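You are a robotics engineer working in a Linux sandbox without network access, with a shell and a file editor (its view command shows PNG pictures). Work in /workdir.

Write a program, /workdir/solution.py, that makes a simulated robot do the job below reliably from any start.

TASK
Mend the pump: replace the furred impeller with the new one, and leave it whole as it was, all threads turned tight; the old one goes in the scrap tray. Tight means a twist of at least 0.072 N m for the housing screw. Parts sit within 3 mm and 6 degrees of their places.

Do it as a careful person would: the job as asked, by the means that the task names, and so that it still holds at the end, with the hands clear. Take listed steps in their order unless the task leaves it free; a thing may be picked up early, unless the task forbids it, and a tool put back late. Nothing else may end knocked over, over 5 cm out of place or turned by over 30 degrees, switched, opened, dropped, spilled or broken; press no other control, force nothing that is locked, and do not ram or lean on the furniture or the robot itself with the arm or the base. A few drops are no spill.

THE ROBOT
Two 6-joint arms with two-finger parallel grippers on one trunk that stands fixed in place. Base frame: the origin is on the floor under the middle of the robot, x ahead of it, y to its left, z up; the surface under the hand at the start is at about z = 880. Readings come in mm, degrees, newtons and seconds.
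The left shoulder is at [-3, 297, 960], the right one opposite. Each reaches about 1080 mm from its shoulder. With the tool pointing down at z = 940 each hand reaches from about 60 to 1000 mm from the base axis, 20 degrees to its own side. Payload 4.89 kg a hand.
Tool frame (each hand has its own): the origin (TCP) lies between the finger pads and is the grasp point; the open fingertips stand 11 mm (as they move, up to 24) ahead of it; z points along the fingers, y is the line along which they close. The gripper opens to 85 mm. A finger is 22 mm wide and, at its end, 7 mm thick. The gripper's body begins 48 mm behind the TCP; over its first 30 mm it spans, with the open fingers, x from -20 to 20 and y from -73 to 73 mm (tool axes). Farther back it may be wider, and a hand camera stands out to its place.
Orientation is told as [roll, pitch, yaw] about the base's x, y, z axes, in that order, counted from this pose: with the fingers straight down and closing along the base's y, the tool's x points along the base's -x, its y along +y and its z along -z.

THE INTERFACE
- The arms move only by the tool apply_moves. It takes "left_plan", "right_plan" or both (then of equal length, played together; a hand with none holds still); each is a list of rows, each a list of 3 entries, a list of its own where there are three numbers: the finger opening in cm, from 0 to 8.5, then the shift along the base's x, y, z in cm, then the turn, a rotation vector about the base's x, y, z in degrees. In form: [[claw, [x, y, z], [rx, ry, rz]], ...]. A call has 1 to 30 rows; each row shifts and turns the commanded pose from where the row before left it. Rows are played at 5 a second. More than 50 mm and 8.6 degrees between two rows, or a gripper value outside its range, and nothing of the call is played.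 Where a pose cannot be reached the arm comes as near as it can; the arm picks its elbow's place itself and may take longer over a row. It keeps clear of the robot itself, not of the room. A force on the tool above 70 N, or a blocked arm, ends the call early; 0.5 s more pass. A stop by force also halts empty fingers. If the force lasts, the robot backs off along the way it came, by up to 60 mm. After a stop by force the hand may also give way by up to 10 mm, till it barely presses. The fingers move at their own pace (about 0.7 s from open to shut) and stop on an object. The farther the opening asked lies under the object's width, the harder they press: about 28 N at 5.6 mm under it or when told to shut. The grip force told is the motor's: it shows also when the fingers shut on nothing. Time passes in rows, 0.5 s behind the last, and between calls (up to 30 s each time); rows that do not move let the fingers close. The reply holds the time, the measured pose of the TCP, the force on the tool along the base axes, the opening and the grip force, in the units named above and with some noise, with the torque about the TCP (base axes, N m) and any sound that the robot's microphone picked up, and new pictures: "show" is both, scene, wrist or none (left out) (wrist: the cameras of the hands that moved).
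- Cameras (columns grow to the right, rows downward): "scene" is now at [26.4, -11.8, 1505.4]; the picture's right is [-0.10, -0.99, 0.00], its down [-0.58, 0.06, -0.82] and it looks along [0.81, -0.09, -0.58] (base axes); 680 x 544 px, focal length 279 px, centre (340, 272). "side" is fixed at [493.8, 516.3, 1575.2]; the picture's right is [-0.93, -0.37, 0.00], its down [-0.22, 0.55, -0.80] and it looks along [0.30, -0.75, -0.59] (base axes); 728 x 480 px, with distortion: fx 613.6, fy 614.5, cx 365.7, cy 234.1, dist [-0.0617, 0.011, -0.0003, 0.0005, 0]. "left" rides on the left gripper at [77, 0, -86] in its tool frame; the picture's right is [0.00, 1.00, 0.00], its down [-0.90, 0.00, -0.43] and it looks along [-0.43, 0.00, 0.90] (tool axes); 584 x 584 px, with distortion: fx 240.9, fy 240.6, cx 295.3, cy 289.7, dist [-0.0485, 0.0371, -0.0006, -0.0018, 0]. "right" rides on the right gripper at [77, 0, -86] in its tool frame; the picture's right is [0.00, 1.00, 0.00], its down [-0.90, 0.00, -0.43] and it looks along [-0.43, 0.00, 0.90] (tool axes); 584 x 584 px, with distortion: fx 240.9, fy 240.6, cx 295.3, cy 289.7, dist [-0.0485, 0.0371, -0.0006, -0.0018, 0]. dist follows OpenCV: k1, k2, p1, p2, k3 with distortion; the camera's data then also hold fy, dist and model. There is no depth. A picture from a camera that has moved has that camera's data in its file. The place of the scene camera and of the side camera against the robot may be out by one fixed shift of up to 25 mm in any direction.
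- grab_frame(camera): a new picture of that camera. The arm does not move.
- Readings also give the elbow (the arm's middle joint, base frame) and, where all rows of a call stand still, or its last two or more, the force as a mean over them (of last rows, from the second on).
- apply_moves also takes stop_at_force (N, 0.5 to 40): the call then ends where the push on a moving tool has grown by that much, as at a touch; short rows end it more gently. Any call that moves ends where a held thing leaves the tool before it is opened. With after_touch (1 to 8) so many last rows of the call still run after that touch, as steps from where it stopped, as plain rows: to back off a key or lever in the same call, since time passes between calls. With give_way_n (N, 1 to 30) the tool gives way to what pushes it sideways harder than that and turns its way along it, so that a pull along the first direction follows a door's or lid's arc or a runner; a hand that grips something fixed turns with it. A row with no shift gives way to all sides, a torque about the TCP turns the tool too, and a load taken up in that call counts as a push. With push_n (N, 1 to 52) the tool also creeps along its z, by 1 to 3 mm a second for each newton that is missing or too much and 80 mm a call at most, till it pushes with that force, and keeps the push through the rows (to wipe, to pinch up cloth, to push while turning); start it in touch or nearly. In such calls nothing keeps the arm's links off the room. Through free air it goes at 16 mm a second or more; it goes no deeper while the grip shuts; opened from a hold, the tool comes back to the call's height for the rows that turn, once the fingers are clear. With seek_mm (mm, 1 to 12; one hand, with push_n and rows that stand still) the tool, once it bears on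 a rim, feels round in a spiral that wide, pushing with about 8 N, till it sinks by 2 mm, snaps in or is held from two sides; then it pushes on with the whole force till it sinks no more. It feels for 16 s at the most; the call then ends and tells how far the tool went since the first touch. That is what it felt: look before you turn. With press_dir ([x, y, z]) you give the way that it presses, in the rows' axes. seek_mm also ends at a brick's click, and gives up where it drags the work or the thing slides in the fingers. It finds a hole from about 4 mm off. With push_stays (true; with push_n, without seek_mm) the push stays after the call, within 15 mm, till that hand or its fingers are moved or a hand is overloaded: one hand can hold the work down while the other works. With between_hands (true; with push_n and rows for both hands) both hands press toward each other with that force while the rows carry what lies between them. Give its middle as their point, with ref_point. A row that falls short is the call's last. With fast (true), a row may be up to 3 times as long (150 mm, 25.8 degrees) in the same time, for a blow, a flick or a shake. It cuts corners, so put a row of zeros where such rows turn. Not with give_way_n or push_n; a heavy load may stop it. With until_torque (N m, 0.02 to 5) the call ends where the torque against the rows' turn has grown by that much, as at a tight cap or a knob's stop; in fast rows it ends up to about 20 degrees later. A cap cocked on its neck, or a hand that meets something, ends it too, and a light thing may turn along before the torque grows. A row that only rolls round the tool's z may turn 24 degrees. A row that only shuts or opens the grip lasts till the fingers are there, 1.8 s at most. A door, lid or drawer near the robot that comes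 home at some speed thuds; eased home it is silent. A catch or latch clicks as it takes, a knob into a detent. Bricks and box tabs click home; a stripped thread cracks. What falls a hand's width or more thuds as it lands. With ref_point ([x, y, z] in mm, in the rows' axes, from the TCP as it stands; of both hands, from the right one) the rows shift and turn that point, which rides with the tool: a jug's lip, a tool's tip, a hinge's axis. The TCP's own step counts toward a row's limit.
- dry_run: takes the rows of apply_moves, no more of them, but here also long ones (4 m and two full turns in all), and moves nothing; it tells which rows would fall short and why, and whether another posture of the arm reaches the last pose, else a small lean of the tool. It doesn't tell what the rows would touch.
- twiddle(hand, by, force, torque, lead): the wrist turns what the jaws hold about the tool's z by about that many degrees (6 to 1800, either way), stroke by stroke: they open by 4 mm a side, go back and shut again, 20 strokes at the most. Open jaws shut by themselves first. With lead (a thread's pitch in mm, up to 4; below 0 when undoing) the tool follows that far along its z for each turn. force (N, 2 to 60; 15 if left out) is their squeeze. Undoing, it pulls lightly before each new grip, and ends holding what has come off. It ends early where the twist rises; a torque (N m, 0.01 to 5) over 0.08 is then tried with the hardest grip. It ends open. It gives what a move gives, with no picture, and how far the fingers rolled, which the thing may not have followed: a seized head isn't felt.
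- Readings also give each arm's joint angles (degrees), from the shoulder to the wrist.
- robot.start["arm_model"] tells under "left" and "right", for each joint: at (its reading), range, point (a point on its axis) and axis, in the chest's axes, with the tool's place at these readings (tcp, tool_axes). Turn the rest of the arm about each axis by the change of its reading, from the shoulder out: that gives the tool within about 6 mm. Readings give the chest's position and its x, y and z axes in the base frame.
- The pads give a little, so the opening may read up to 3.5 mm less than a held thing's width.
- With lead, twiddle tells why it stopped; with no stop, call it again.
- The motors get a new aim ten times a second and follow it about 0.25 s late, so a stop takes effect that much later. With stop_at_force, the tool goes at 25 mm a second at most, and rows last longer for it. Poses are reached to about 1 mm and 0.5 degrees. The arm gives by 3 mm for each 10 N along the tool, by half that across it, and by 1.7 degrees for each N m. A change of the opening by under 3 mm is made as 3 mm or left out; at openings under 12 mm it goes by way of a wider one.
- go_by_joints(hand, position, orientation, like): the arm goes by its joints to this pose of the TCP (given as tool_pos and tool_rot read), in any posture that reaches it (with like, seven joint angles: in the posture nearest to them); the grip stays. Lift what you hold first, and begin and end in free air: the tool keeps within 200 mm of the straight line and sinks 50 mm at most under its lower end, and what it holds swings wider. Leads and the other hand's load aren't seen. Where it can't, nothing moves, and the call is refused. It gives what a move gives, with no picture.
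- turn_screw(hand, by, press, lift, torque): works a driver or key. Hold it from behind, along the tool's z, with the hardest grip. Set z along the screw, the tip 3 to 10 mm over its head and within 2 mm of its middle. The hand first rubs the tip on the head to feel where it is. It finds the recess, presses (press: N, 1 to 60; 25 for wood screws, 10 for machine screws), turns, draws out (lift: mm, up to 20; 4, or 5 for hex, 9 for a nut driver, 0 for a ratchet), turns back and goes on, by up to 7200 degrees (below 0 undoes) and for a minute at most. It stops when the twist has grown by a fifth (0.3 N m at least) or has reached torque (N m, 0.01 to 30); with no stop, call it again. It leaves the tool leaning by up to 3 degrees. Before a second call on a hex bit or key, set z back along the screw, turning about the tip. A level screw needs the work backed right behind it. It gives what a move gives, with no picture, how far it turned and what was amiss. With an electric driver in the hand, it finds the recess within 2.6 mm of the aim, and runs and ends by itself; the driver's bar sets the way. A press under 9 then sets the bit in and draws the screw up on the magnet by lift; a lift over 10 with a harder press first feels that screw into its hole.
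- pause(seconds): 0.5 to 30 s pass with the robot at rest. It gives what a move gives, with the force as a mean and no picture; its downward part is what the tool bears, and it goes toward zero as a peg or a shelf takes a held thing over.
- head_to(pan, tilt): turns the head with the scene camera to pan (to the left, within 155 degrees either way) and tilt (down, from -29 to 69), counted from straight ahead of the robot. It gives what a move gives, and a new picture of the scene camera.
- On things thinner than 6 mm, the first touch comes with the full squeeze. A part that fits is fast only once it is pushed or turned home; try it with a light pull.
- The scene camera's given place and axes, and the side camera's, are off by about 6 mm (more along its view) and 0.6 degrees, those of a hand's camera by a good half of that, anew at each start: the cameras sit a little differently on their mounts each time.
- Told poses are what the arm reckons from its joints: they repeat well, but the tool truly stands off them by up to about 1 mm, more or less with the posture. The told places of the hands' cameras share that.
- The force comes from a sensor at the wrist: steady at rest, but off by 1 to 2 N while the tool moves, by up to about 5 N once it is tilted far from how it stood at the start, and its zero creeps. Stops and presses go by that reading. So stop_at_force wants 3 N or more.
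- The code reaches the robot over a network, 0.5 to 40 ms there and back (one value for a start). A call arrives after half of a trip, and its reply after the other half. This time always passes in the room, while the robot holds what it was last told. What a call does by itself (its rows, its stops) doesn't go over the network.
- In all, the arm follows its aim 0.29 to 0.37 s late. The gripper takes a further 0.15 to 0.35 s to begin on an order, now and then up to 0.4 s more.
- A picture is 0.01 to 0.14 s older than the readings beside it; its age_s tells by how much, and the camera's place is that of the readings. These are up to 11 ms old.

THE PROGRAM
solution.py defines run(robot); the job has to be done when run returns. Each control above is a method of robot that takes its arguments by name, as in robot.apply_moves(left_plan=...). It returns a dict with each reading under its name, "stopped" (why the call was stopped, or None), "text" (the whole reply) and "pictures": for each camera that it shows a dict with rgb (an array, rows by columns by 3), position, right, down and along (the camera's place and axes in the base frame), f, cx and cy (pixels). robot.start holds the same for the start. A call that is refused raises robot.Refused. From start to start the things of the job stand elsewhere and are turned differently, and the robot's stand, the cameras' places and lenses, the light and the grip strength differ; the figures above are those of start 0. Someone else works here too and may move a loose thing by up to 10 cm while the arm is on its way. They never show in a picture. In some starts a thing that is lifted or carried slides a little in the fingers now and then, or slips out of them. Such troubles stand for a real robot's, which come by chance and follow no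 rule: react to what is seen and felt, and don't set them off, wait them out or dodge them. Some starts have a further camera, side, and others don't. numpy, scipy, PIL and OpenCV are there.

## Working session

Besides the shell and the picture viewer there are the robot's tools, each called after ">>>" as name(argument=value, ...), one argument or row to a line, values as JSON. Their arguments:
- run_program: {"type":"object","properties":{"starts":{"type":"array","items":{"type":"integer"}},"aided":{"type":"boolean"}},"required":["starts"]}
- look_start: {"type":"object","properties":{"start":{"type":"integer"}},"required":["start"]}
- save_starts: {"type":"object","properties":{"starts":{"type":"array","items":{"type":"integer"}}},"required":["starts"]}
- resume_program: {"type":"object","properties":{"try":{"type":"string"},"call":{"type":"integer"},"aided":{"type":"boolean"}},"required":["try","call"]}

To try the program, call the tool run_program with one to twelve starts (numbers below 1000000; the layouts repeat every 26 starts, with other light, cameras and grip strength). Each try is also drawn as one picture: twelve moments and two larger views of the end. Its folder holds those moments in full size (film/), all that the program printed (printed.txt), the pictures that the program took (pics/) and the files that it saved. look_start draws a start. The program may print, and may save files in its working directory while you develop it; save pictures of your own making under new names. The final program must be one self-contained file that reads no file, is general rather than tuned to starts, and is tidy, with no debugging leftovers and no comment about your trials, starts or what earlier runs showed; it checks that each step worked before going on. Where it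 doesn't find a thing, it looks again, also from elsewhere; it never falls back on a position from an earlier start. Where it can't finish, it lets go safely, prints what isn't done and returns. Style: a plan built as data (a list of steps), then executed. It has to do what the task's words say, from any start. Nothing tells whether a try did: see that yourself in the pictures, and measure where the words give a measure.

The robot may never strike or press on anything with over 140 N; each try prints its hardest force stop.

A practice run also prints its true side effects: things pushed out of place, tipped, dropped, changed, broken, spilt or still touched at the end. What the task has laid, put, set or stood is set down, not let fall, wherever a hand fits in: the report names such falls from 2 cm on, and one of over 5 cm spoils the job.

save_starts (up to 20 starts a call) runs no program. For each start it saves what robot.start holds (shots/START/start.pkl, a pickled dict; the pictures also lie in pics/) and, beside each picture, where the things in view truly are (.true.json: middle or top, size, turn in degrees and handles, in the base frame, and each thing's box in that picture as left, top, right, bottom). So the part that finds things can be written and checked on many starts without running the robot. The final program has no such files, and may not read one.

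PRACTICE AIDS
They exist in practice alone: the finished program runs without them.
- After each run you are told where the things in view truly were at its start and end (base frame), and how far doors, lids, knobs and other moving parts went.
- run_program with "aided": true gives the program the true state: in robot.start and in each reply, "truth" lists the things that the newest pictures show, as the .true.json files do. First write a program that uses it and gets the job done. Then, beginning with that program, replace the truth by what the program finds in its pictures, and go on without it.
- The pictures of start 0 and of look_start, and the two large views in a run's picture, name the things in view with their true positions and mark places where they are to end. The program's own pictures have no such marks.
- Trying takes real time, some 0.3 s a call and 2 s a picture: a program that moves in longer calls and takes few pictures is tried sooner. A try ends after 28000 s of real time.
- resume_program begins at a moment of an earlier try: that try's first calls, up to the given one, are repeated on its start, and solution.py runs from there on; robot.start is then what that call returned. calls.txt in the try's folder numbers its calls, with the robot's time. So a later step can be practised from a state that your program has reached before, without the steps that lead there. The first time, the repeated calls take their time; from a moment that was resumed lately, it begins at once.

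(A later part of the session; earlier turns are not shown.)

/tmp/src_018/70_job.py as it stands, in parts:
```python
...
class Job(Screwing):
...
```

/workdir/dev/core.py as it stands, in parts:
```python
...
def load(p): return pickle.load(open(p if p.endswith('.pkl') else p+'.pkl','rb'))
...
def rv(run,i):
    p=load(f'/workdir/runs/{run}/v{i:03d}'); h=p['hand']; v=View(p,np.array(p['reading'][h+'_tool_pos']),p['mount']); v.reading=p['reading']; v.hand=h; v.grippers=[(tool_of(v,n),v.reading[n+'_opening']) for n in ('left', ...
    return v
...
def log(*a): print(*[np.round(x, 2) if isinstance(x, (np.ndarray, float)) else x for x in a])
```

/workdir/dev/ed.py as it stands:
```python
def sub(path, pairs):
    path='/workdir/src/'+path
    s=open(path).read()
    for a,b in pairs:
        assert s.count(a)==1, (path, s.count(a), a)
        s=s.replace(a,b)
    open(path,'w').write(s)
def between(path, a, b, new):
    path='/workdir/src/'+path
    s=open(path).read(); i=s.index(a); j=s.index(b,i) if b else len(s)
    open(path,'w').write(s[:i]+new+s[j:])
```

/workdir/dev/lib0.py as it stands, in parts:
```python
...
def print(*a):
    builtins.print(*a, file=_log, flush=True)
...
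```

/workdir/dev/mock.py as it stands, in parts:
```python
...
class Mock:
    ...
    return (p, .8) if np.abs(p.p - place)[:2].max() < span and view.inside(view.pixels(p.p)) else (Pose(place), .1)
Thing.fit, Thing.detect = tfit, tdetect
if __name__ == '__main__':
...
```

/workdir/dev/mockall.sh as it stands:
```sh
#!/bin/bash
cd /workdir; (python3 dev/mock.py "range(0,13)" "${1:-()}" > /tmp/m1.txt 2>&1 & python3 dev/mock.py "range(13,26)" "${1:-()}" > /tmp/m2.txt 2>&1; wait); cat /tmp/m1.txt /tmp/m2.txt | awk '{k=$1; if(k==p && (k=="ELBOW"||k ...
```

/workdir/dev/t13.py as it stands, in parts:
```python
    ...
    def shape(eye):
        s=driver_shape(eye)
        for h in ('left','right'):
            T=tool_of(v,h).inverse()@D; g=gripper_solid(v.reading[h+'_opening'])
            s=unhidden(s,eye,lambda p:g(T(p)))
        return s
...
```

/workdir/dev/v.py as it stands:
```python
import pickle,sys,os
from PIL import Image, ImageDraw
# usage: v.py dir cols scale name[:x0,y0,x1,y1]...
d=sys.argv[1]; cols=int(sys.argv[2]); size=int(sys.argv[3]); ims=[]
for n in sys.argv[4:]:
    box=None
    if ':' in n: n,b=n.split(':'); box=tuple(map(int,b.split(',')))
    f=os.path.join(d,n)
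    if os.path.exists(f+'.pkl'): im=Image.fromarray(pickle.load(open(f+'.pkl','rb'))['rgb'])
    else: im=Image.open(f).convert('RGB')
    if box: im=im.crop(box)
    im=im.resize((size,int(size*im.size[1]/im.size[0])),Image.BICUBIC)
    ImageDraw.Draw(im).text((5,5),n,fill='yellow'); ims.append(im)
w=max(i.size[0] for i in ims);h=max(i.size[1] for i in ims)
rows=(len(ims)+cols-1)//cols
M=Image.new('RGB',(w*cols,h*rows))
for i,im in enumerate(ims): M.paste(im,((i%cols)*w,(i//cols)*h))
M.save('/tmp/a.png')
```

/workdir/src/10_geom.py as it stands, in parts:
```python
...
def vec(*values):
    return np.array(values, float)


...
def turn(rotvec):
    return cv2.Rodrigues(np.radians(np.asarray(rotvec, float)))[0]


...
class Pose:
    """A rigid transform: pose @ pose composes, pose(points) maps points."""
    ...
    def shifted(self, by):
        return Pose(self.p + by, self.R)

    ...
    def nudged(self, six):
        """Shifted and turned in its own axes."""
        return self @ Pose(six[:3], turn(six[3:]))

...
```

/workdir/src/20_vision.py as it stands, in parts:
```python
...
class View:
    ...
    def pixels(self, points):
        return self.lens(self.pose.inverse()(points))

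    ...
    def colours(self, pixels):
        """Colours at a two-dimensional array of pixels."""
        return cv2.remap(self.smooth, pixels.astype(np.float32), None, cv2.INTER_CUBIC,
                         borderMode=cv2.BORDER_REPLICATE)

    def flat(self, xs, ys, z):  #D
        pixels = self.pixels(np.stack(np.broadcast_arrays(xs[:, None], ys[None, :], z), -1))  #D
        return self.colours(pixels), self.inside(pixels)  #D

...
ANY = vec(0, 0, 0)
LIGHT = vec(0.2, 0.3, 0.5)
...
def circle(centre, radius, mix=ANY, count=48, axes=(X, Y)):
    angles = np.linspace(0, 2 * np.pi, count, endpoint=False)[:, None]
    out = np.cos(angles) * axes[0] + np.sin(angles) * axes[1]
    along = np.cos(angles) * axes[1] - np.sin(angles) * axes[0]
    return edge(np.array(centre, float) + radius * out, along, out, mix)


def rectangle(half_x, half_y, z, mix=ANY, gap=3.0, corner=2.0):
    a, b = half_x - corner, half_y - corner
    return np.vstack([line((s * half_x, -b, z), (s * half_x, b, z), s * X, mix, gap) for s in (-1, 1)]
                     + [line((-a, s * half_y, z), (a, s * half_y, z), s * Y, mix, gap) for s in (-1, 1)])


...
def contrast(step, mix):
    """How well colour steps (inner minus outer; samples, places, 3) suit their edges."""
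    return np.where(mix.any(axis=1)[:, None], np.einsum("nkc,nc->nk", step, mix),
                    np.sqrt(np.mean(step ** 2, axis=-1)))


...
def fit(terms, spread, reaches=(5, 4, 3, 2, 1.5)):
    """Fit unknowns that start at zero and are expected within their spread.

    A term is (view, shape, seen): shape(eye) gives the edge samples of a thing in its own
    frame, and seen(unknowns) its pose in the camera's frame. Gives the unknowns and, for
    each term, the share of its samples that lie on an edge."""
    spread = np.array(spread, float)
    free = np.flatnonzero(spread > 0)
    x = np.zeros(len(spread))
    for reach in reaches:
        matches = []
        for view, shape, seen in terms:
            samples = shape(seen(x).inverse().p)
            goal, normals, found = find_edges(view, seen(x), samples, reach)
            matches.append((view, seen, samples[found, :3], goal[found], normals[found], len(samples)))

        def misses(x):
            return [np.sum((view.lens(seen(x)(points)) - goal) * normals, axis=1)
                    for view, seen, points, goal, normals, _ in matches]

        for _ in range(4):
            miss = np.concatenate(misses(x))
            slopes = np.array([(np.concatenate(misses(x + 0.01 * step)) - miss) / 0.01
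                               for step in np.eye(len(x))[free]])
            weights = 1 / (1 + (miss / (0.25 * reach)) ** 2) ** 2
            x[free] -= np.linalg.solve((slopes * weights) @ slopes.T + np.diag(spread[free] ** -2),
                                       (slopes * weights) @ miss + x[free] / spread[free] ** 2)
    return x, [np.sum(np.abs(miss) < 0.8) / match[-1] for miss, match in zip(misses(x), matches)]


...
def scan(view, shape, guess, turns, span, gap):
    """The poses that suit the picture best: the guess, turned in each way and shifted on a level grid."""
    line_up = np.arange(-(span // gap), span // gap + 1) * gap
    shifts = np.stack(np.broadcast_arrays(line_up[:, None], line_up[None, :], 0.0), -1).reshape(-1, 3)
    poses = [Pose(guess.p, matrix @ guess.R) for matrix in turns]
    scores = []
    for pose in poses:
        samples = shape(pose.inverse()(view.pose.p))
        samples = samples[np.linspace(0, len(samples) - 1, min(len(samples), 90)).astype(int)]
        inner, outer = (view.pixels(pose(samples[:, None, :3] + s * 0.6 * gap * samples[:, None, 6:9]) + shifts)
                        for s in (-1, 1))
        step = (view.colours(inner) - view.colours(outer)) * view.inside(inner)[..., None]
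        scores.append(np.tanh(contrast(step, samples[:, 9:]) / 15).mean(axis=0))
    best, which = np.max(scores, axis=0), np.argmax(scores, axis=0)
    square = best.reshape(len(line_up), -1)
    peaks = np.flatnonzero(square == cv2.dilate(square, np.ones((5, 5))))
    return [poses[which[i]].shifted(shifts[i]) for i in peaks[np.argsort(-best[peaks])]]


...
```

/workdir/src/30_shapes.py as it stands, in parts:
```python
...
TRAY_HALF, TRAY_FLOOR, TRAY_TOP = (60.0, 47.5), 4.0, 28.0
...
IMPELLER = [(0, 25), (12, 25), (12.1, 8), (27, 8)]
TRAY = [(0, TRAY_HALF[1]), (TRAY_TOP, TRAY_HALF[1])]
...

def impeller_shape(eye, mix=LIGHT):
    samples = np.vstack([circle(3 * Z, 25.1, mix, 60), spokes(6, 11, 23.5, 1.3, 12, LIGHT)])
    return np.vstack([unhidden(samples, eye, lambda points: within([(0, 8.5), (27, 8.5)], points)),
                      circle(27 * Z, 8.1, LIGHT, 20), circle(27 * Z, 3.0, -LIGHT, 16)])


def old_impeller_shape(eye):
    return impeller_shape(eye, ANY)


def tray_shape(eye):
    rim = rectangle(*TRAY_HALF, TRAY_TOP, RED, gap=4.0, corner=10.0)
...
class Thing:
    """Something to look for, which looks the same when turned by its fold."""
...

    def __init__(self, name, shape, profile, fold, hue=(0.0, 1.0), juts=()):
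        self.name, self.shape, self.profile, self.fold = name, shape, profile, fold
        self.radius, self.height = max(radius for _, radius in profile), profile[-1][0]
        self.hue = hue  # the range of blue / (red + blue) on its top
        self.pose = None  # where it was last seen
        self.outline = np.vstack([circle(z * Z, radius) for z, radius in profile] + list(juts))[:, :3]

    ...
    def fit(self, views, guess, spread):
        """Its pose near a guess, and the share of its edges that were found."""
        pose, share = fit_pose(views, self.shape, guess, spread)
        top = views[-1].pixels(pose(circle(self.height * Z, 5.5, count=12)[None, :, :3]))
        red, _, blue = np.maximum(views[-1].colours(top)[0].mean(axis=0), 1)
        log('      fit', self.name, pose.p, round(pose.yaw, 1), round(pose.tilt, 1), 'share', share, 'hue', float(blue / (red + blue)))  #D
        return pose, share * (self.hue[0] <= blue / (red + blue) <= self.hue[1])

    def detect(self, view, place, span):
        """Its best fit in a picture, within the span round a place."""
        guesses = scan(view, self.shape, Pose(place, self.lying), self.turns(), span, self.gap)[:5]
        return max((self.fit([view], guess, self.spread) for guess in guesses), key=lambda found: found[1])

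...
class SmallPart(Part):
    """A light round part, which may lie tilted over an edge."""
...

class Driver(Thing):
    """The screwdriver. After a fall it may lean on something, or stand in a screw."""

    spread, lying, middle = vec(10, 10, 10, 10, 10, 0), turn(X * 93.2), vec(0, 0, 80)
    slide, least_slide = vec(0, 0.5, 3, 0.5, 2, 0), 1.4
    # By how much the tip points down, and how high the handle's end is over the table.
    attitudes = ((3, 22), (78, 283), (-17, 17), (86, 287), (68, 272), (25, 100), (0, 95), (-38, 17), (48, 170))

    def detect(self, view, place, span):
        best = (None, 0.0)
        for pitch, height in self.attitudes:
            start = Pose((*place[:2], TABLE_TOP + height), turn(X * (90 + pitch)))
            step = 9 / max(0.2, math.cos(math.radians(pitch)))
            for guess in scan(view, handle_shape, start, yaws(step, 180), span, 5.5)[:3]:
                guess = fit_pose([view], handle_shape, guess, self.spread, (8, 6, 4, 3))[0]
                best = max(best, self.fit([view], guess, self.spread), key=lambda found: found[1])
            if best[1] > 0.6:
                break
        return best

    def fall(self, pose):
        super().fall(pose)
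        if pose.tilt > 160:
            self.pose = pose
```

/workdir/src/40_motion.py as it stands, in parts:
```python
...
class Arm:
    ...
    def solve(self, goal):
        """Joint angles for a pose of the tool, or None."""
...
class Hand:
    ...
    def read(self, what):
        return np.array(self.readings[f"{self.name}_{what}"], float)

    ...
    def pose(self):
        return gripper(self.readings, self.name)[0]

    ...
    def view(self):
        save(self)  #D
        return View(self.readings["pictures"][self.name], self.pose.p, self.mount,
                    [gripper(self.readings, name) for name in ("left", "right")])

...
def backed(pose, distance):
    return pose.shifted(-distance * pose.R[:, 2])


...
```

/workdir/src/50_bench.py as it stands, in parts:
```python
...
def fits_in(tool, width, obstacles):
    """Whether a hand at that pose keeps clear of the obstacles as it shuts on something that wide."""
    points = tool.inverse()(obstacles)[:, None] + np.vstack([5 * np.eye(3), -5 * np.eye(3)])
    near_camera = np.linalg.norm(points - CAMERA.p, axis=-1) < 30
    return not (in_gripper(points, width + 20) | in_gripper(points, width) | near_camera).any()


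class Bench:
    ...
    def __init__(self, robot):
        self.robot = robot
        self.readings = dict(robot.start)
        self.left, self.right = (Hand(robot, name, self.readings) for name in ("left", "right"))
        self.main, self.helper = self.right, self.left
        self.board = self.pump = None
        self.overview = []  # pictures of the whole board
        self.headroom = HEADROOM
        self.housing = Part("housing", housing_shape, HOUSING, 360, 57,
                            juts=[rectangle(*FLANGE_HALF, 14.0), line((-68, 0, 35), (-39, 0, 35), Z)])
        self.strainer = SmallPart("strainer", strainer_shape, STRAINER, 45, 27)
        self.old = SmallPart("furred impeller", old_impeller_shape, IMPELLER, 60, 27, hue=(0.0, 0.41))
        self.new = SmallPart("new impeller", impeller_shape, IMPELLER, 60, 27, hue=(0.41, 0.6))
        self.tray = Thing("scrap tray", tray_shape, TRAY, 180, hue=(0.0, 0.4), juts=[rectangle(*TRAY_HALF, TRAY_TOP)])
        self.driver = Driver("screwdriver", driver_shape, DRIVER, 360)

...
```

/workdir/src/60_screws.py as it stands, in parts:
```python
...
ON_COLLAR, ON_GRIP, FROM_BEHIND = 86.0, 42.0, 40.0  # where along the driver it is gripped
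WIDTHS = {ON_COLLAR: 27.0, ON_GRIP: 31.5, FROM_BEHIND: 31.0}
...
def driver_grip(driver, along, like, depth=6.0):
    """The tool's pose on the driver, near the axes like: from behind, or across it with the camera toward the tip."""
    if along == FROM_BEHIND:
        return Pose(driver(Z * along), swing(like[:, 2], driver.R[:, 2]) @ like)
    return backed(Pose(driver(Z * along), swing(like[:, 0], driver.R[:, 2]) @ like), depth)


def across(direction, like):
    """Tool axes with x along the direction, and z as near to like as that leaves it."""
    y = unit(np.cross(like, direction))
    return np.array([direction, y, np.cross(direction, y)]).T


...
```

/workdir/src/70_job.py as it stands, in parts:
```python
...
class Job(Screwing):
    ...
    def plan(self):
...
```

View /workdir/start0/pics/000_side.png

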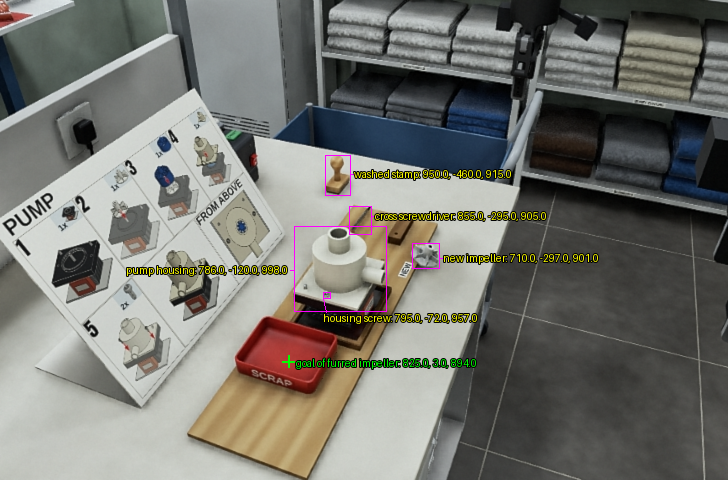

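```bash
cd /workdir/dev && cat > /tmp/e1.py <<'E'
from ed import *
sub('20_vision.py',[
('''        """Colours at a two-dimensional array of pixels."""
''','''        """Colours at a two-dimensional array of pixels."""
        if not pixels.size:
            return np.zeros(pixels.shape[:2] + (3,))
'''),
("/ match[-1] for miss","/ max(1, match[-1]) for miss"),
("scores.append(np.tanh(contrast(step, samples[:, 9:]) / 15).mean(axis=0))","scores.append(np.tanh(contrast(step, samples[:, 9:]) / 15).sum(axis=0) / max(1, len(samples)))"),
])
sub('30_shapes.py',[
('''    def __init__(self, name, shape, profile, fold, hue=(0.0, 1.0), juts=()):''','''    def __init__(self, name, shape, profile, fold, juts=()):'''),
('''        self.hue = hue  # the range of blue / (red + blue) on its top
''',''),
('''        top = views[-1].pixels(pose(circle(self.height * Z, 5.5, count=12)[None, :, :3]))
        red, _, blue = np.maximum(views[-1].colours(top)[0].mean(axis=0), 1)
        log('      fit', self.name, pose.p, round(pose.yaw, 1), round(pose.tilt, 1), 'share', share, 'hue', float(blue / (red + blue)))  #D
        return pose, share * (self.hue[0] <= blue / (red + blue) <= self.hue[1])
''','''        log('      fit', self.name, pose.p, round(pose.yaw, 1), round(pose.tilt, 1), 'share', share, 'colour', float(self.has_its_colour(views[-1], pose)))  #D
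        return pose, share * self.has_its_colour(views[-1], pose)

    def has_its_colour(self, view, pose):
        return True
'''),
('''class Driver(Thing):''','''class Impeller(SmallPart):
    """The furred impeller is brownish, the new one grey."""

    def __init__(self, name, mix, blueness):
        super().__init__(name, lambda eye: impeller_shape(eye, mix), IMPELLER, 60, 27)
        self.blueness = blueness

    def has_its_colour(self, view, pose):
        red, _, blue = view.colours_of(pose(circle(self.height * Z, 5.5, count=12)[:, :3])).mean(axis=0)
        return self.blueness[0] <= blue / (red + blue) <= self.blueness[1]


class Tray(Thing):
    def __init__(self):
        super().__init__("scrap tray", tray_shape, TRAY, 180, juts=[rectangle(*TRAY_HALF, TRAY_TOP)])

    def has_its_colour(self, view, pose):
        red, green, _ = view.colours_of(pose(rectangle(*np.subtract(TRAY_HALF, 8), TRAY_TOP)[:, :3])).T
        log('         red', float(np.mean(green < 0.6 * red)), float(np.median(green / red)))  #D
        return np.mean(green < 0.6 * red) > 0.6


class Driver(Thing):'''),
("def impeller_shape(eye, mix=LIGHT):","def impeller_shape(eye, mix):"),
('''def old_impeller_shape(eye):
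    return impeller_shape(eye, ANY)


''',''),
])
sub('20_vision.py',[
('''    def flat(self, xs, ys, z):  #D''','''    def colours_of(self, points):
        return np.maximum(self.colours(self.pixels(points[None]))[0], 1)

    def flat(self, xs, ys, z):  #D'''),
])
sub('50_bench.py',[
('''SmallPart("furred impeller", old_impeller_shape, IMPELLER, 60, 27, hue=(0.0, 0.41))''','''Impeller("furred impeller", ANY, (0.0, 0.41))'''),
('''SmallPart("new impeller", impeller_shape, IMPELLER, 60, 27, hue=(0.41, 0.6))''','''Impeller("new impeller", LIGHT, (0.41, 0.6))'''),
('''Thing("scrap tray", tray_shape, TRAY, 180, hue=(0.0, 0.4), juts=[rectangle(*TRAY_HALF, TRAY_TOP)])''','Tray()'),
])
E
python3 /tmp/e1.py 2>&1 || PYTHONPATH=. python3 /tmp/e1.py
cat > t18.py <<'E'
import core
from core import *
import time,sys
quiet=core.log
last=[]
core.log=lambda *a: last.append(a)
class R: start=load('/workdir/shots/0/start')
for s,P in ((0,(795,-120)),(1,(795,30)),(3,(745,80)),(4,(845,-120)),(9,(795,-20)),(21,(795,-20))):
    run=f'018_start{s}'; d=eval(open(f'/workdir/runs/{run}/step4.txt').read())
    job=Job(R); job.board=Pose(d['board'][1],np.array(d['board'][2])); job.pump=Pose(d['pump'][1],np.array(d['pump'][2]))
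    views=[rv(run,i) for i in (4,5,6)]
    for v in views: v.pose=v.told.nudged(np.array(d['_hands'][v.hand]['mount'][1]))
    for thing,side in ((job.tray,1),(job.driver,-1)):
        place=job.board(vec(-10,150*side,0))
        for v in views:
            t0=time.time(); pose,share=thing.detect(v,place,130); last.clear(); thing.has_its_colour(v,pose); quiet(s,thing.name,pose.p-job.board.p,round(pose.yaw),round(pose.tilt),share,round(time.time()-t0,1), last[0][1:] if last else '')
E
python3 t18.py
```

```text
Traceback (most recent call last):
  File "/tmp/e1.py", line 1, in <module>
    from ed import *
ModuleNotFoundError: No module named 'ed'
0 scrap tray [ 30.49 122.09   0.01] 0 0 0.99 1.7 (1.0, 0.0979420393705368)
0 scrap tray [ 29.77 121.94   0.01] 1 0 0.56 1.6 (0.7586206896551724, 0.09711027145385742)
0 scrap tray [ 30.58 123.69  -0.97] 1 0 0.9 1.6 (1.0, 0.08145058155059814)
0 screwdriver [ 61.25 -72.79  17.64] 0 94 0.91 1.6 
0 screwdriver [ 60.4  -72.5   17.34] 0 92 0.63 1.7 
0 screwdriver [ 56.86 -67.57  27.49] 1 95 0.75 1.6 
1 scrap tray [ 10.34 190.4   -0.58] -90 0 0.81 1.7 (1.0, 0.12272477149963379)
1 scrap tray [ 10.17 190.78   0.23] -90 0 0.57 1.7 (0.9913793103448276, 0.31811025738716125)
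1 scrap tray [ 11.32 188.19  -0.14] -91 0 0.92 1.7 (0.7844827586206896, 0.33462756872177124)
1 screwdriver [ 59.33 -70.9   20.84] 0 94 0.79 1.7 
1 screwdriver [ 58.64 -67.86  25.79] 0 95 0.76 1.7 
1 screwdriver [ 59.52 -71.97  21.34] 0 94 0.84 1.7 
3 scrap tray [ 10.4  190.23  -0.7 ] -90 0 0.94 1.6 (1.0, 0.14539885520935059)
3 scrap tray [ 10.1  190.28   0.11] -90 0 0.57 1.7 (0.9827586206896551, 0.25016170740127563)
3 scrap tray [ 10.4  188.27  -0.07] -90 0 0.98 1.6 (0.8017241379310345, 0.31203484535217285)
3 screwdriver [ 59.44 -71.5   21.51] 0 94 0.88 1.6 
3 screwdriver [ 59.21 -69.25  23.86] 0 96 0.77 1.6 
3 screwdriver [ 59.23 -71.9   22.17] 0 94 0.85 1.7 
4 scrap tray [ 13.98 188.92   0.1 ] -90 0 0.86 1.6 (0.8706896551724138, 0.27936145663261414)
4 scrap tray [  9.96 186.81   0.16] -90 0 1.0 1.6 (1.0, 0.08448628336191177)
4 scrap tray [ 10.21 189.46   0.57] -90 0 0.71 1.6 (1.0, 0.07817298173904419)
4 screwdriver [ 61.23 -72.94  17.64] 0 94 0.89 1.7 
4 screwdriver [ 60.41 -72.98  17.67] 0 92 0.64 1.8 
4 screwdriver [ 55.33 -67.36  28.84] 1 96 0.75 1.7 
9 scrap tray [ 47.16 128.18  -0.1 ] -3 0 0.38 1.6 (0.9568965517241379, 0.34501269459724426)
9 scrap tray [ 46.3  122.44   0.14] 0 0 0.62 1.6 (0.75, 0.13902133703231812)
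9 scrap tray [ 45.61 122.91  -0.06] 0 0 0.5 1.7 (1.0, 0.13264048099517822)
9 screwdriver [ 62.45 -73.42  14.59] -1 93 0.9 1.7 
9 screwdriver [ 60.21 -73.24  17.73] 0 93 0.61 1.7 
9 screwdriver [ 58.56 -71.    22.61] 0 95 0.78 1.6 
21 scrap tray [ -8.96 143.31   0.03] -19 0 0.95 1.6 (1.0, 0.11072370409965515)
21 scrap tray [ -8.63 142.58   0.03] -19 0 0.67 1.6 (0.8620689655172413, 0.12415368109941483)
21 scrap tray [ -8.04 144.59   0.42] -19 0 0.93 1.7 (1.0, 0.07477067410945892)
21 screwdriver [ 61.26 -72.67  18.25] 0 94 0.87 1.6 
21 screwdriver [ 59.77 -71.43  21.37] -1 92 0.71 9.2 
21 screwdriver [ 55.28 -67.48  29.26] 1 96 0.84 1.5 
```

```bash
cd /workdir && python3 - <<'E'
import sys; sys.path.insert(0,'dev')
from ed import *
sub('30_shapes.py',[("        log('         red', float(np.mean(green < 0.6 * red)), float(np.median(green / red)))  #D\n","")])
E
time dev/mockall.sh; python3 dev/mock.py "[0,1]" "[('driver',1000)]"; python3 dev/mock.py "[3,4]" "[('housing',1000),('old',1000),('new',950)]"
```

```text
start 0
Traceback (most recent call last):
  File "/workdir/dev/mock.py", line 119, in <module>
    M = Mock(s, events); builtins.print('start', s); run(M)
                                                     ~~~^^^
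  File "/workdir/src/80_run.py", line 39, in run
    execute(robot, Job(robot))
    ~~~~~~~^^^^^^^^^^^^^^^^^^^
  File "/workdir/src/80_run.py", line 17, in execute
    trouble = attempt(robot, action)
  File "/workdir/src/80_run.py", line 4, in attempt
    action()
    ~~~~~~^^
  File "/workdir/src/50_bench.py", line 128, in note_places
    pose, share = max((thing.detect(view, place, 130) for view in self.overview), key=lambda found: 
                  ~~~^^^^^^^^^^^^^^^^^^^^^^^^^^^^^^^^^^^^^^^^^^^^^^^^^^^^^^^^^^^^^^^^^^^^^^^^^^^^^^^
  File "/workdir/src/50_bench.py", line 128, in <genexpr>
    pose, share = max((thing.detect(view, place, 130) for view in self.overview), key=lambda found: 
                       ~~~~~~~~~~~~^^^^^^^^^^^^^^^^^^
  File "/workdir/src/30_shapes.py", line 202, in detect
    guess = fit_pose([view], handle_shape, guess, self.spread, (8, 6, 4, 3))[0]
            ~~~~~~~~^^^^^^^^^^^^^^^^^^^^^^^^^^^^^^^^^^^^^^^^^^^^^^^^^^^^^^^^
  File "/workdir/dev/mock.py", line 103, in fit_pose
    true = {board_shape: M.board, housing_shape: M.th['housing'], driver_shape: M.th['driver'], plat
           ~~~~~~~~~~~~~~~~~~~~~~~~~~~~~~~~~~~~~~~~~~~~~~~~~~~~~~~~~~~~~~~~~~~~~~~~~~~~~~~~~~~~~~~~~
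KeyError: <function handle_shape at 0x7f0685153e20>
start 13
Traceback (most recent call last):
  File "/workdir/dev/mock.py", line 119, in <module>
    M = Mock(s, events); builtins.print('start', s); run(M)
                                                     ~~~^^^
  File "/workdir/src/80_run.py", line 39, in run
    execute(robot, Job(robot))
    ~~~~~~~^^^^^^^^^^^^^^^^^^^
  File "/workdir/src/80_run.py", line 17, in execute
    trouble = attempt(robot, action)
  File "/workdir/src/80_run.py", line 4, in attempt
    action()
    ~~~~~~^^
  File "/workdir/src/50_bench.py", line 128, in note_places
    pose, share = max((thing.detect(view, place, 130) for view in self.overview), key=lambda found: 
                  ~~~^^^^^^^^^^^^^^^^^^^^^^^^^^^^^^^^^^^^^^^^^^^^^^^^^^^^^^^^^^^^^^^^^^^^^^^^^^^^^^^
  File "/workdir/src/50_bench.py", line 128, in <genexpr>
    pose, share = max((thing.detect(view, place, 130) for view in self.overview), key=lambda found: 
                       ~~~~~~~~~~~~^^^^^^^^^^^^^^^^^^
  File "/workdir/src/30_shapes.py", line 202, in detect
    guess = fit_pose([view], handle_shape, guess, self.spread, (8, 6, 4, 3))[0]
            ~~~~~~~~^^^^^^^^^^^^^^^^^^^^^^^^^^^^^^^^^^^^^^^^^^^^^^^^^^^^^^^^
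  File "/workdir/dev/mock.py", line 103, in fit_pose
    true = {board_shape: M.board, housing_shape: M.th['housing'], driver_shape: M.th['driver'], plat
           ~~~~~~~~~~~~~~~~~~~~~~~~~~~~~~~~~~~~~~~~~~~~~~~~~~~~~~~~~~~~~~~~~~~~~~~~~~~~~~~~~~~~~~~~~
KeyError: <function handle_shape at 0x7f9f36957e20>
start 0
start 3
real	0m1.454s
user	0m2.534s
sys	0m0.098s
Traceback (most recent call last):
  File "/workdir/dev/mock.py", line 119, in <module>
    M = Mock(s, events); builtins.print('start', s); run(M)
                                                     ~~~^^^
  File "/workdir/src/80_run.py", line 39, in run
    execute(robot, Job(robot))
    ~~~~~~~^^^^^^^^^^^^^^^^^^^
  File "/workdir/src/80_run.py", line 17, in execute
    trouble = attempt(robot, action)
  File "/workdir/src/80_run.py", line 4, in attempt
    action()
    ~~~~~~^^
  File "/workdir/src/50_bench.py", line 128, in note_places
    pose, share = max((thing.detect(view, place, 130) for view in self.overview), key=lambda found: found[1])
                  ~~~^^^^^^^^^^^^^^^^^^^^^^^^^^^^^^^^^^^^^^^^^^^^^^^^^^^^^^^^^^^^^^^^^^^^^^^^^^^^^^^^^^^^^^^^
  File "/workdir/src/50_bench.py", line 128, in <genexpr>
    pose, share = max((thing.detect(view, place, 130) for view in self.overview), key=lambda found: found[1])
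                       ~~~~~~~~~~~~^^^^^^^^^^^^^^^^^^
  File "/workdir/src/30_shapes.py", line 202, in detect
    guess = fit_pose([view], handle_shape, guess, self.spread, (8, 6, 4, 3))[0]
            ~~~~~~~~^^^^^^^^^^^^^^^^^^^^^^^^^^^^^^^^^^^^^^^^^^^^^^^^^^^^^^^^
  File "/workdir/dev/mock.py", line 103, in fit_pose
    true = {board_shape: M.board, housing_shape: M.th['housing'], driver_shape: M.th['driver'], plate_shape: M.pump, bare_plate_shape: M.pump}[shape]
           ~~~~~~~~~~~~~~~~~~~~~~~~~~~~~~~~~~~~~~~~~~~~~~~~~~~~~~~~~~~~~~~~~~~~~~~~~~~~~~~~~~~~~~~~~~~~~~~~~~~~~~~~~~~~~~~~~~~~~~~~~~~~~~~~~~~^^^^^^^
KeyError: <function handle_shape at 0x7efd67d57e20>
Traceback (most recent call last):
  File "/workdir/dev/mock.py", line 119, in <module>
    M = Mock(s, events); builtins.print('start', s); run(M)
                                                     ~~~^^^
  File "/workdir/src/80_run.py", line 39, in run
    execute(robot, Job(robot))
    ~~~~~~~^^^^^^^^^^^^^^^^^^^
  File "/workdir/src/80_run.py", line 17, in execute
    trouble = attempt(robot, action)
  File "/workdir/src/80_run.py", line 4, in attempt
    action()
    ~~~~~~^^
  File "/workdir/src/50_bench.py", line 128, in note_places
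    pose, share = max((thing.detect(view, place, 130) for view in self.overview), key=lambda found: found[1])
                  ~~~^^^^^^^^^^^^^^^^^^^^^^^^^^^^^^^^^^^^^^^^^^^^^^^^^^^^^^^^^^^^^^^^^^^^^^^^^^^^^^^^^^^^^^^^
  File "/workdir/src/50_bench.py", line 128, in <genexpr>
    pose, share = max((thing.detect(view, place, 130) for view in self.overview), key=lambda found: found[1])
                       ~~~~~~~~~~~~^^^^^^^^^^^^^^^^^^
  File "/workdir/src/30_shapes.py", line 202, in detect
    guess = fit_pose([view], handle_shape, guess, self.spread, (8, 6, 4, 3))[0]
            ~~~~~~~~^^^^^^^^^^^^^^^^^^^^^^^^^^^^^^^^^^^^^^^^^^^^^^^^^^^^^^^^
  File "/workdir/dev/mock.py", line 103, in fit_pose
    true = {board_shape: M.board, housing_shape: M.th['housing'], driver_shape: M.th['driver'], plate_shape: M.pump, bare_plate_shape: M.pump}[shape]
           ~~~~~~~~~~~~~~~~~~~~~~~~~~~~~~~~~~~~~~~~~~~~~~~~~~~~~~~~~~~~~~~~~~~~~~~~~~~~~~~~~~~~~~~~~~~~~~~~~~~~~~~~~~~~~~~~~~~~~~~~~~~~~~~~~~~^^^^^^^
KeyError: <function handle_shape at 0x7f7212e4be20>
```

```bash
cd /workdir && sed -i 's/^Thing.fit, Thing.detect = tfit, tdetect/Thing.fit, Thing.detect, Driver.detect = tfit, tdetect, tdetect/' dev/mock.py
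time dev/mockall.sh; python3 dev/mock.py "[0,1]" "[('driver',1000)]"; python3 dev/mock.py "[3,4]" "[('housing',1000),('old',1000),('new',950)]"
```

```text
start 0
   t 796 calls 361 pics 115 [6.8, 6.8] {'housing': [795.0, -120.0, 956.0], 'strainer': [795.0, -120.
start 1
   t 753 calls 338 pics 111 [6.8, 6.8] {'housing': [795.0, 30.0, 956.0], 'strainer': [795.0, 30.0, 9
start 2
   t 795 calls 361 pics 115 [6.8, 6.8] {'housing': [795.0, -70.0, 956.0], 'strainer': [795.0, -70.0,
start 3
   t 752 calls 338 pics 111 [6.8, 6.8] {'housing': [745.0, 80.0, 956.0], 'strainer': [745.0, 80.0, 9
start 4
   t 795 calls 361 pics 115 [6.8, 6.8] {'housing': [845.0, -120.0, 956.0], 'strainer': [845.0, -120.
start 5
   t 754 calls 338 pics 111 [6.8, 6.8] {'housing': [795.0, 30.0, 956.0], 'strainer': [795.0, 30.0, 9
start 6
   t 794 calls 361 pics 115 [6.8, 6.8] {'housing': [795.0, -70.0, 956.0], 'strainer': [795.0, -70.0,
start 7
   t 752 calls 338 pics 111 [6.8, 6.8] {'housing': [745.0, 80.0, 956.0], 'strainer': [745.0, 80.0, 9
start 8
   t 793 calls 361 pics 115 [6.8, 6.8] {'housing': [795.0, -70.0, 956.0], 'strainer': [795.0, -70.0,
start 9
   t 793 calls 361 pics 115 [6.8, 6.8] {'housing': [795.0, -20.0, 956.0], 'strainer': [795.0, -20.0,
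start 10
   t 754 calls 338 pics 111 [6.8, 6.8] {'housing': [795.0, 30.0, 956.0], 'strainer': [795.0, 30.0, 9
start 11
Trying to undo the left screw: no hand can get at the screwdriver.
Trying to undo the left screw: no hand can get at the screwdriver.
Trying to undo the left screw: no hand can get at the screwdriver.
Trying to undo the left screw: no hand can get at the screwdriver.
Trying to undo the left screw: no hand can get at the screwdriver.
Not done: undo the left screw; undo the right screw; take off the housing; take off the strainer; pu
   t 45 calls 25 pics 11 [6.8, 6.8] {'housing': [845.0, -120.0, 956.0], 'strainer': [845.0, -120.0, 
start 12
   t 795 calls 361 pics 115 [6.8, 6.8] {'housing': [795.0, -120.0, 956.0], 'strainer': [795.0, -120.
start 13
   t 793 calls 361 pics 115 [6.8, 6.8] {'housing': [795.0, -20.0, 956.0], 'strainer': [795.0, -20.0,
start 14
   t 752 calls 338 pics 111 [6.8, 6.8] {'housing': [795.0, 30.0, 956.0], 'strainer': [795.0, 30.0, 9
start 15
   t 793 calls 361 pics 115 [6.8, 6.8] {'housing': [795.0, -20.0, 956.0], 'strainer': [795.0, -20.0,
start 16
   t 752 calls 338 pics 111 [6.8, 6.8] {'housing': [795.0, 30.0, 956.0], 'strainer': [795.0, 30.0, 9
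start 17
   t 796 calls 361 pics 115 [6.8, 6.8] {'housing': [795.0, -120.0, 956.0], 'strainer': [795.0, -120.
start 18
   t 752 calls 338 pics 111 [6.8, 6.8] {'housing': [795.0, 30.0, 956.0], 'strainer': [795.0, 30.0, 9
start 19
   t 792 calls 361 pics 115 [6.8, 6.8] {'housing': [795.0, -20.0, 956.0], 'strainer': [795.0, -20.0,
start 20
   t 794 calls 361 pics 115 [6.8, 6.8] {'housing': [795.0, -20.0, 956.0], 'strainer': [795.0, -20.0,
start 21
   t 793 calls 361 pics 115 [6.8, 6.8] {'housing': [795.0, -20.0, 956.0], 'strainer': [795.0, -20.0,
start 22
   t 752 calls 338 pics 111 [6.8, 6.8] {'housing': [745.0, 80.0, 956.0], 'strainer': [745.0, 80.0, 9
start 23
   t 793 calls 361 pics 115 [6.8, 6.8] {'housing': [795.0, -70.0, 956.0], 'strainer': [795.0, -70.0,
start 24
   t 794 calls 361 pics 115 [6.8, 6.8] {'housing': [845.0, -120.0, 956.0], 'strainer': [845.0, -120.
start 25
   t 753 calls 338 pics 111 [6.8, 6.8] {'housing': [745.0, 80.0, 956.0], 'strainer': [745.0, 80.0, 9
start 0
   (slips) driver
Trying to undo the left screw: the screwdriver has slipped out of the right hand.
Done: the pump has its new impeller and both screws are tight.
   t 820 calls 375 pics 120 [6.8, 6.8] {'housing': [795.0, -120.0, 956.0], 'strainer': [795.0, -120.0, 956.0], 'old': [825.0, 3.0, 894.0], 'new': [795.0, -120.0, 956.0], 'tray': [825.0, 3.0, 890.0], 'driver': [855.0, -193.0, 907.0]}
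start 1
   (slips) driver
Trying to undo the left screw: the screwdriver has slipped out of the right hand.
Done: the pump has its new impeller and both screws are tight.
   t 777 calls 352 pics 116 [6.8, 6.8] {'housing': [795.0, 30.0, 956.0], 'strainer': [795.0, 30.0, 956.0], 'old': [805.0, 220.0, 894.0], 'new': [795.0, 30.0, 956.0], 'tray': [805.0, 220.0, 890.0], 'driver': [855.0, -43.0, 907.0]}
start 3
   (slips) housing
Trying to take off the housing: the housing has slipped out of the left hand.
Done: the pump has its new impeller and both screws are tight.
   t 773 calls 351 pics 116 [6.8, 6.8] {'housing': [745.0, 80.0, 956.0], 'strainer': [745.0, 80.0, 956.0], 'old': [755.0, 270.0, 894.0], 'new': [745.0, 80.0, 956.0], 'tray': [755.0, 270.0, 890.0], 'driver': [805.0, 7.0, 907.0]}
start 4
   (slips) housing
Trying to take off the housing: the housing has slipped out of the right hand.
Done: the pump has its new impeller and both screws are tight.
   t 816 calls 374 pics 120 [6.8, 6.8] {'housing': [845.0, -120.0, 956.0], 'strainer': [845.0, -120.0, 956.0], 'old': [855.0, 70.0, 894.0], 'new': [845.0, -120.0, 956.0], 'tray': [855.0, 70.0, 890.0], 'driver': [905.0, -193.0, 907.0]}
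real	2m1.058s
user	3m43.369s
sys	0m0.515s
```

```bash
cd /workdir && cat > /tmp/t.py <<'E'
import sys; sys.argv=['x']
exec(open('/workdir/dev/mock.py').read().split("if __name__")[0])
for s in (11,4):
    M=Mock(s); job=Job(M)
    for n,a in job.plan()[:4]: a()
    print(s,{k:np.round(v.p).tolist() for k,v in M.th.items()})
    hand=job.right
    driver, along = job.driver.pose, ON_GRIP
    obstacles, axis = job.obstacles(job.driver), driver.R[:, 2]
    best = across(axis, -Z)
    for roll in sorted(range(-60, 61, 15), key=abs):
        tool = driver_grip(driver, along, turn(axis * roll) @ best, 12.5)
        print(roll, tool.p.round(), fits_in(tool, WIDTHS[along] - 5, obstacles), [ (lambda q: None if q is None else round(q[3],1))(hand.arm.solve(t)) for t in (tool, tool.shifted(Z * 20), backed(tool, 30))])
E
python3 /tmp/t.py
```

```text
11 {'housing': [845.0, -120.0, 956.0], 'strainer': [845.0, -120.0, 956.0], 'old': [845.0, -120.0, 956.0], 'new': [846.0, -224.0, 890.0], 'tray': [855.0, 70.0, 890.0], 'driver': [905.0, -193.0, 907.0]}
0 [ 905. -236.  917.] False [np.float64(35.9), np.float64(33.5), np.float64(32.0)]
-15 [ 908. -236.  917.] False [None, None, None]
15 [ 902. -236.  917.] False [np.float64(59.6), np.float64(58.2), np.float64(59.7)]
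-30 [ 911. -236.  915.] False [None, None, None]
30 [ 899. -236.  915.] False [np.float64(74.7), np.float64(73.8), np.float64(77.0)]
-45 [ 914. -236.  913.] False [None, None, None]
45 [ 896. -236.  913.] False [np.float64(84.3), np.float64(83.8), np.float64(88.1)]
-60 [ 916. -235.  911.] False [None, None, None]
60 [ 894. -235.  911.] False [np.float64(88.5), np.float64(88.5), np.float64(93.6)]
4 {'housing': [845.0, -120.0, 956.0], 'strainer': [845.0, -120.0, 956.0], 'old': [845.0, -120.0, 956.0], 'new': [776.0, -239.0, 890.0], 'tray': [855.0, 70.0, 890.0], 'driver': [905.0, -193.0, 907.0]}
0 [ 905. -236.  917.] True [np.float64(35.8), np.float64(33.3), np.float64(32.1)]
-15 [ 908. -236.  917.] False [None, None, None]
15 [ 902. -236.  917.] True [np.float64(59.6), np.float64(58.2), np.float64(59.7)]
-30 [ 911. -236.  915.] False [None, None, None]
30 [ 899. -236.  915.] True [np.float64(74.7), np.float64(73.8), np.float64(76.9)]
-45 [ 914. -236.  913.] False [None, None, None]
45 [ 896. -236.  913.] True [np.float64(84.3), np.float64(83.8), np.float64(88.1)]
-60 [ 916. -235.  911.] False [None, None, None]
60 [ 894. -235.  911.] False [np.float64(88.5), np.float64(88.5), np.float64(93.6)]
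```

```bash
cd /workdir && python3 dev/v.py shots/11/pics 2 700 $(ls shots/11/pics | grep png) 
```

```text
(no output)
```

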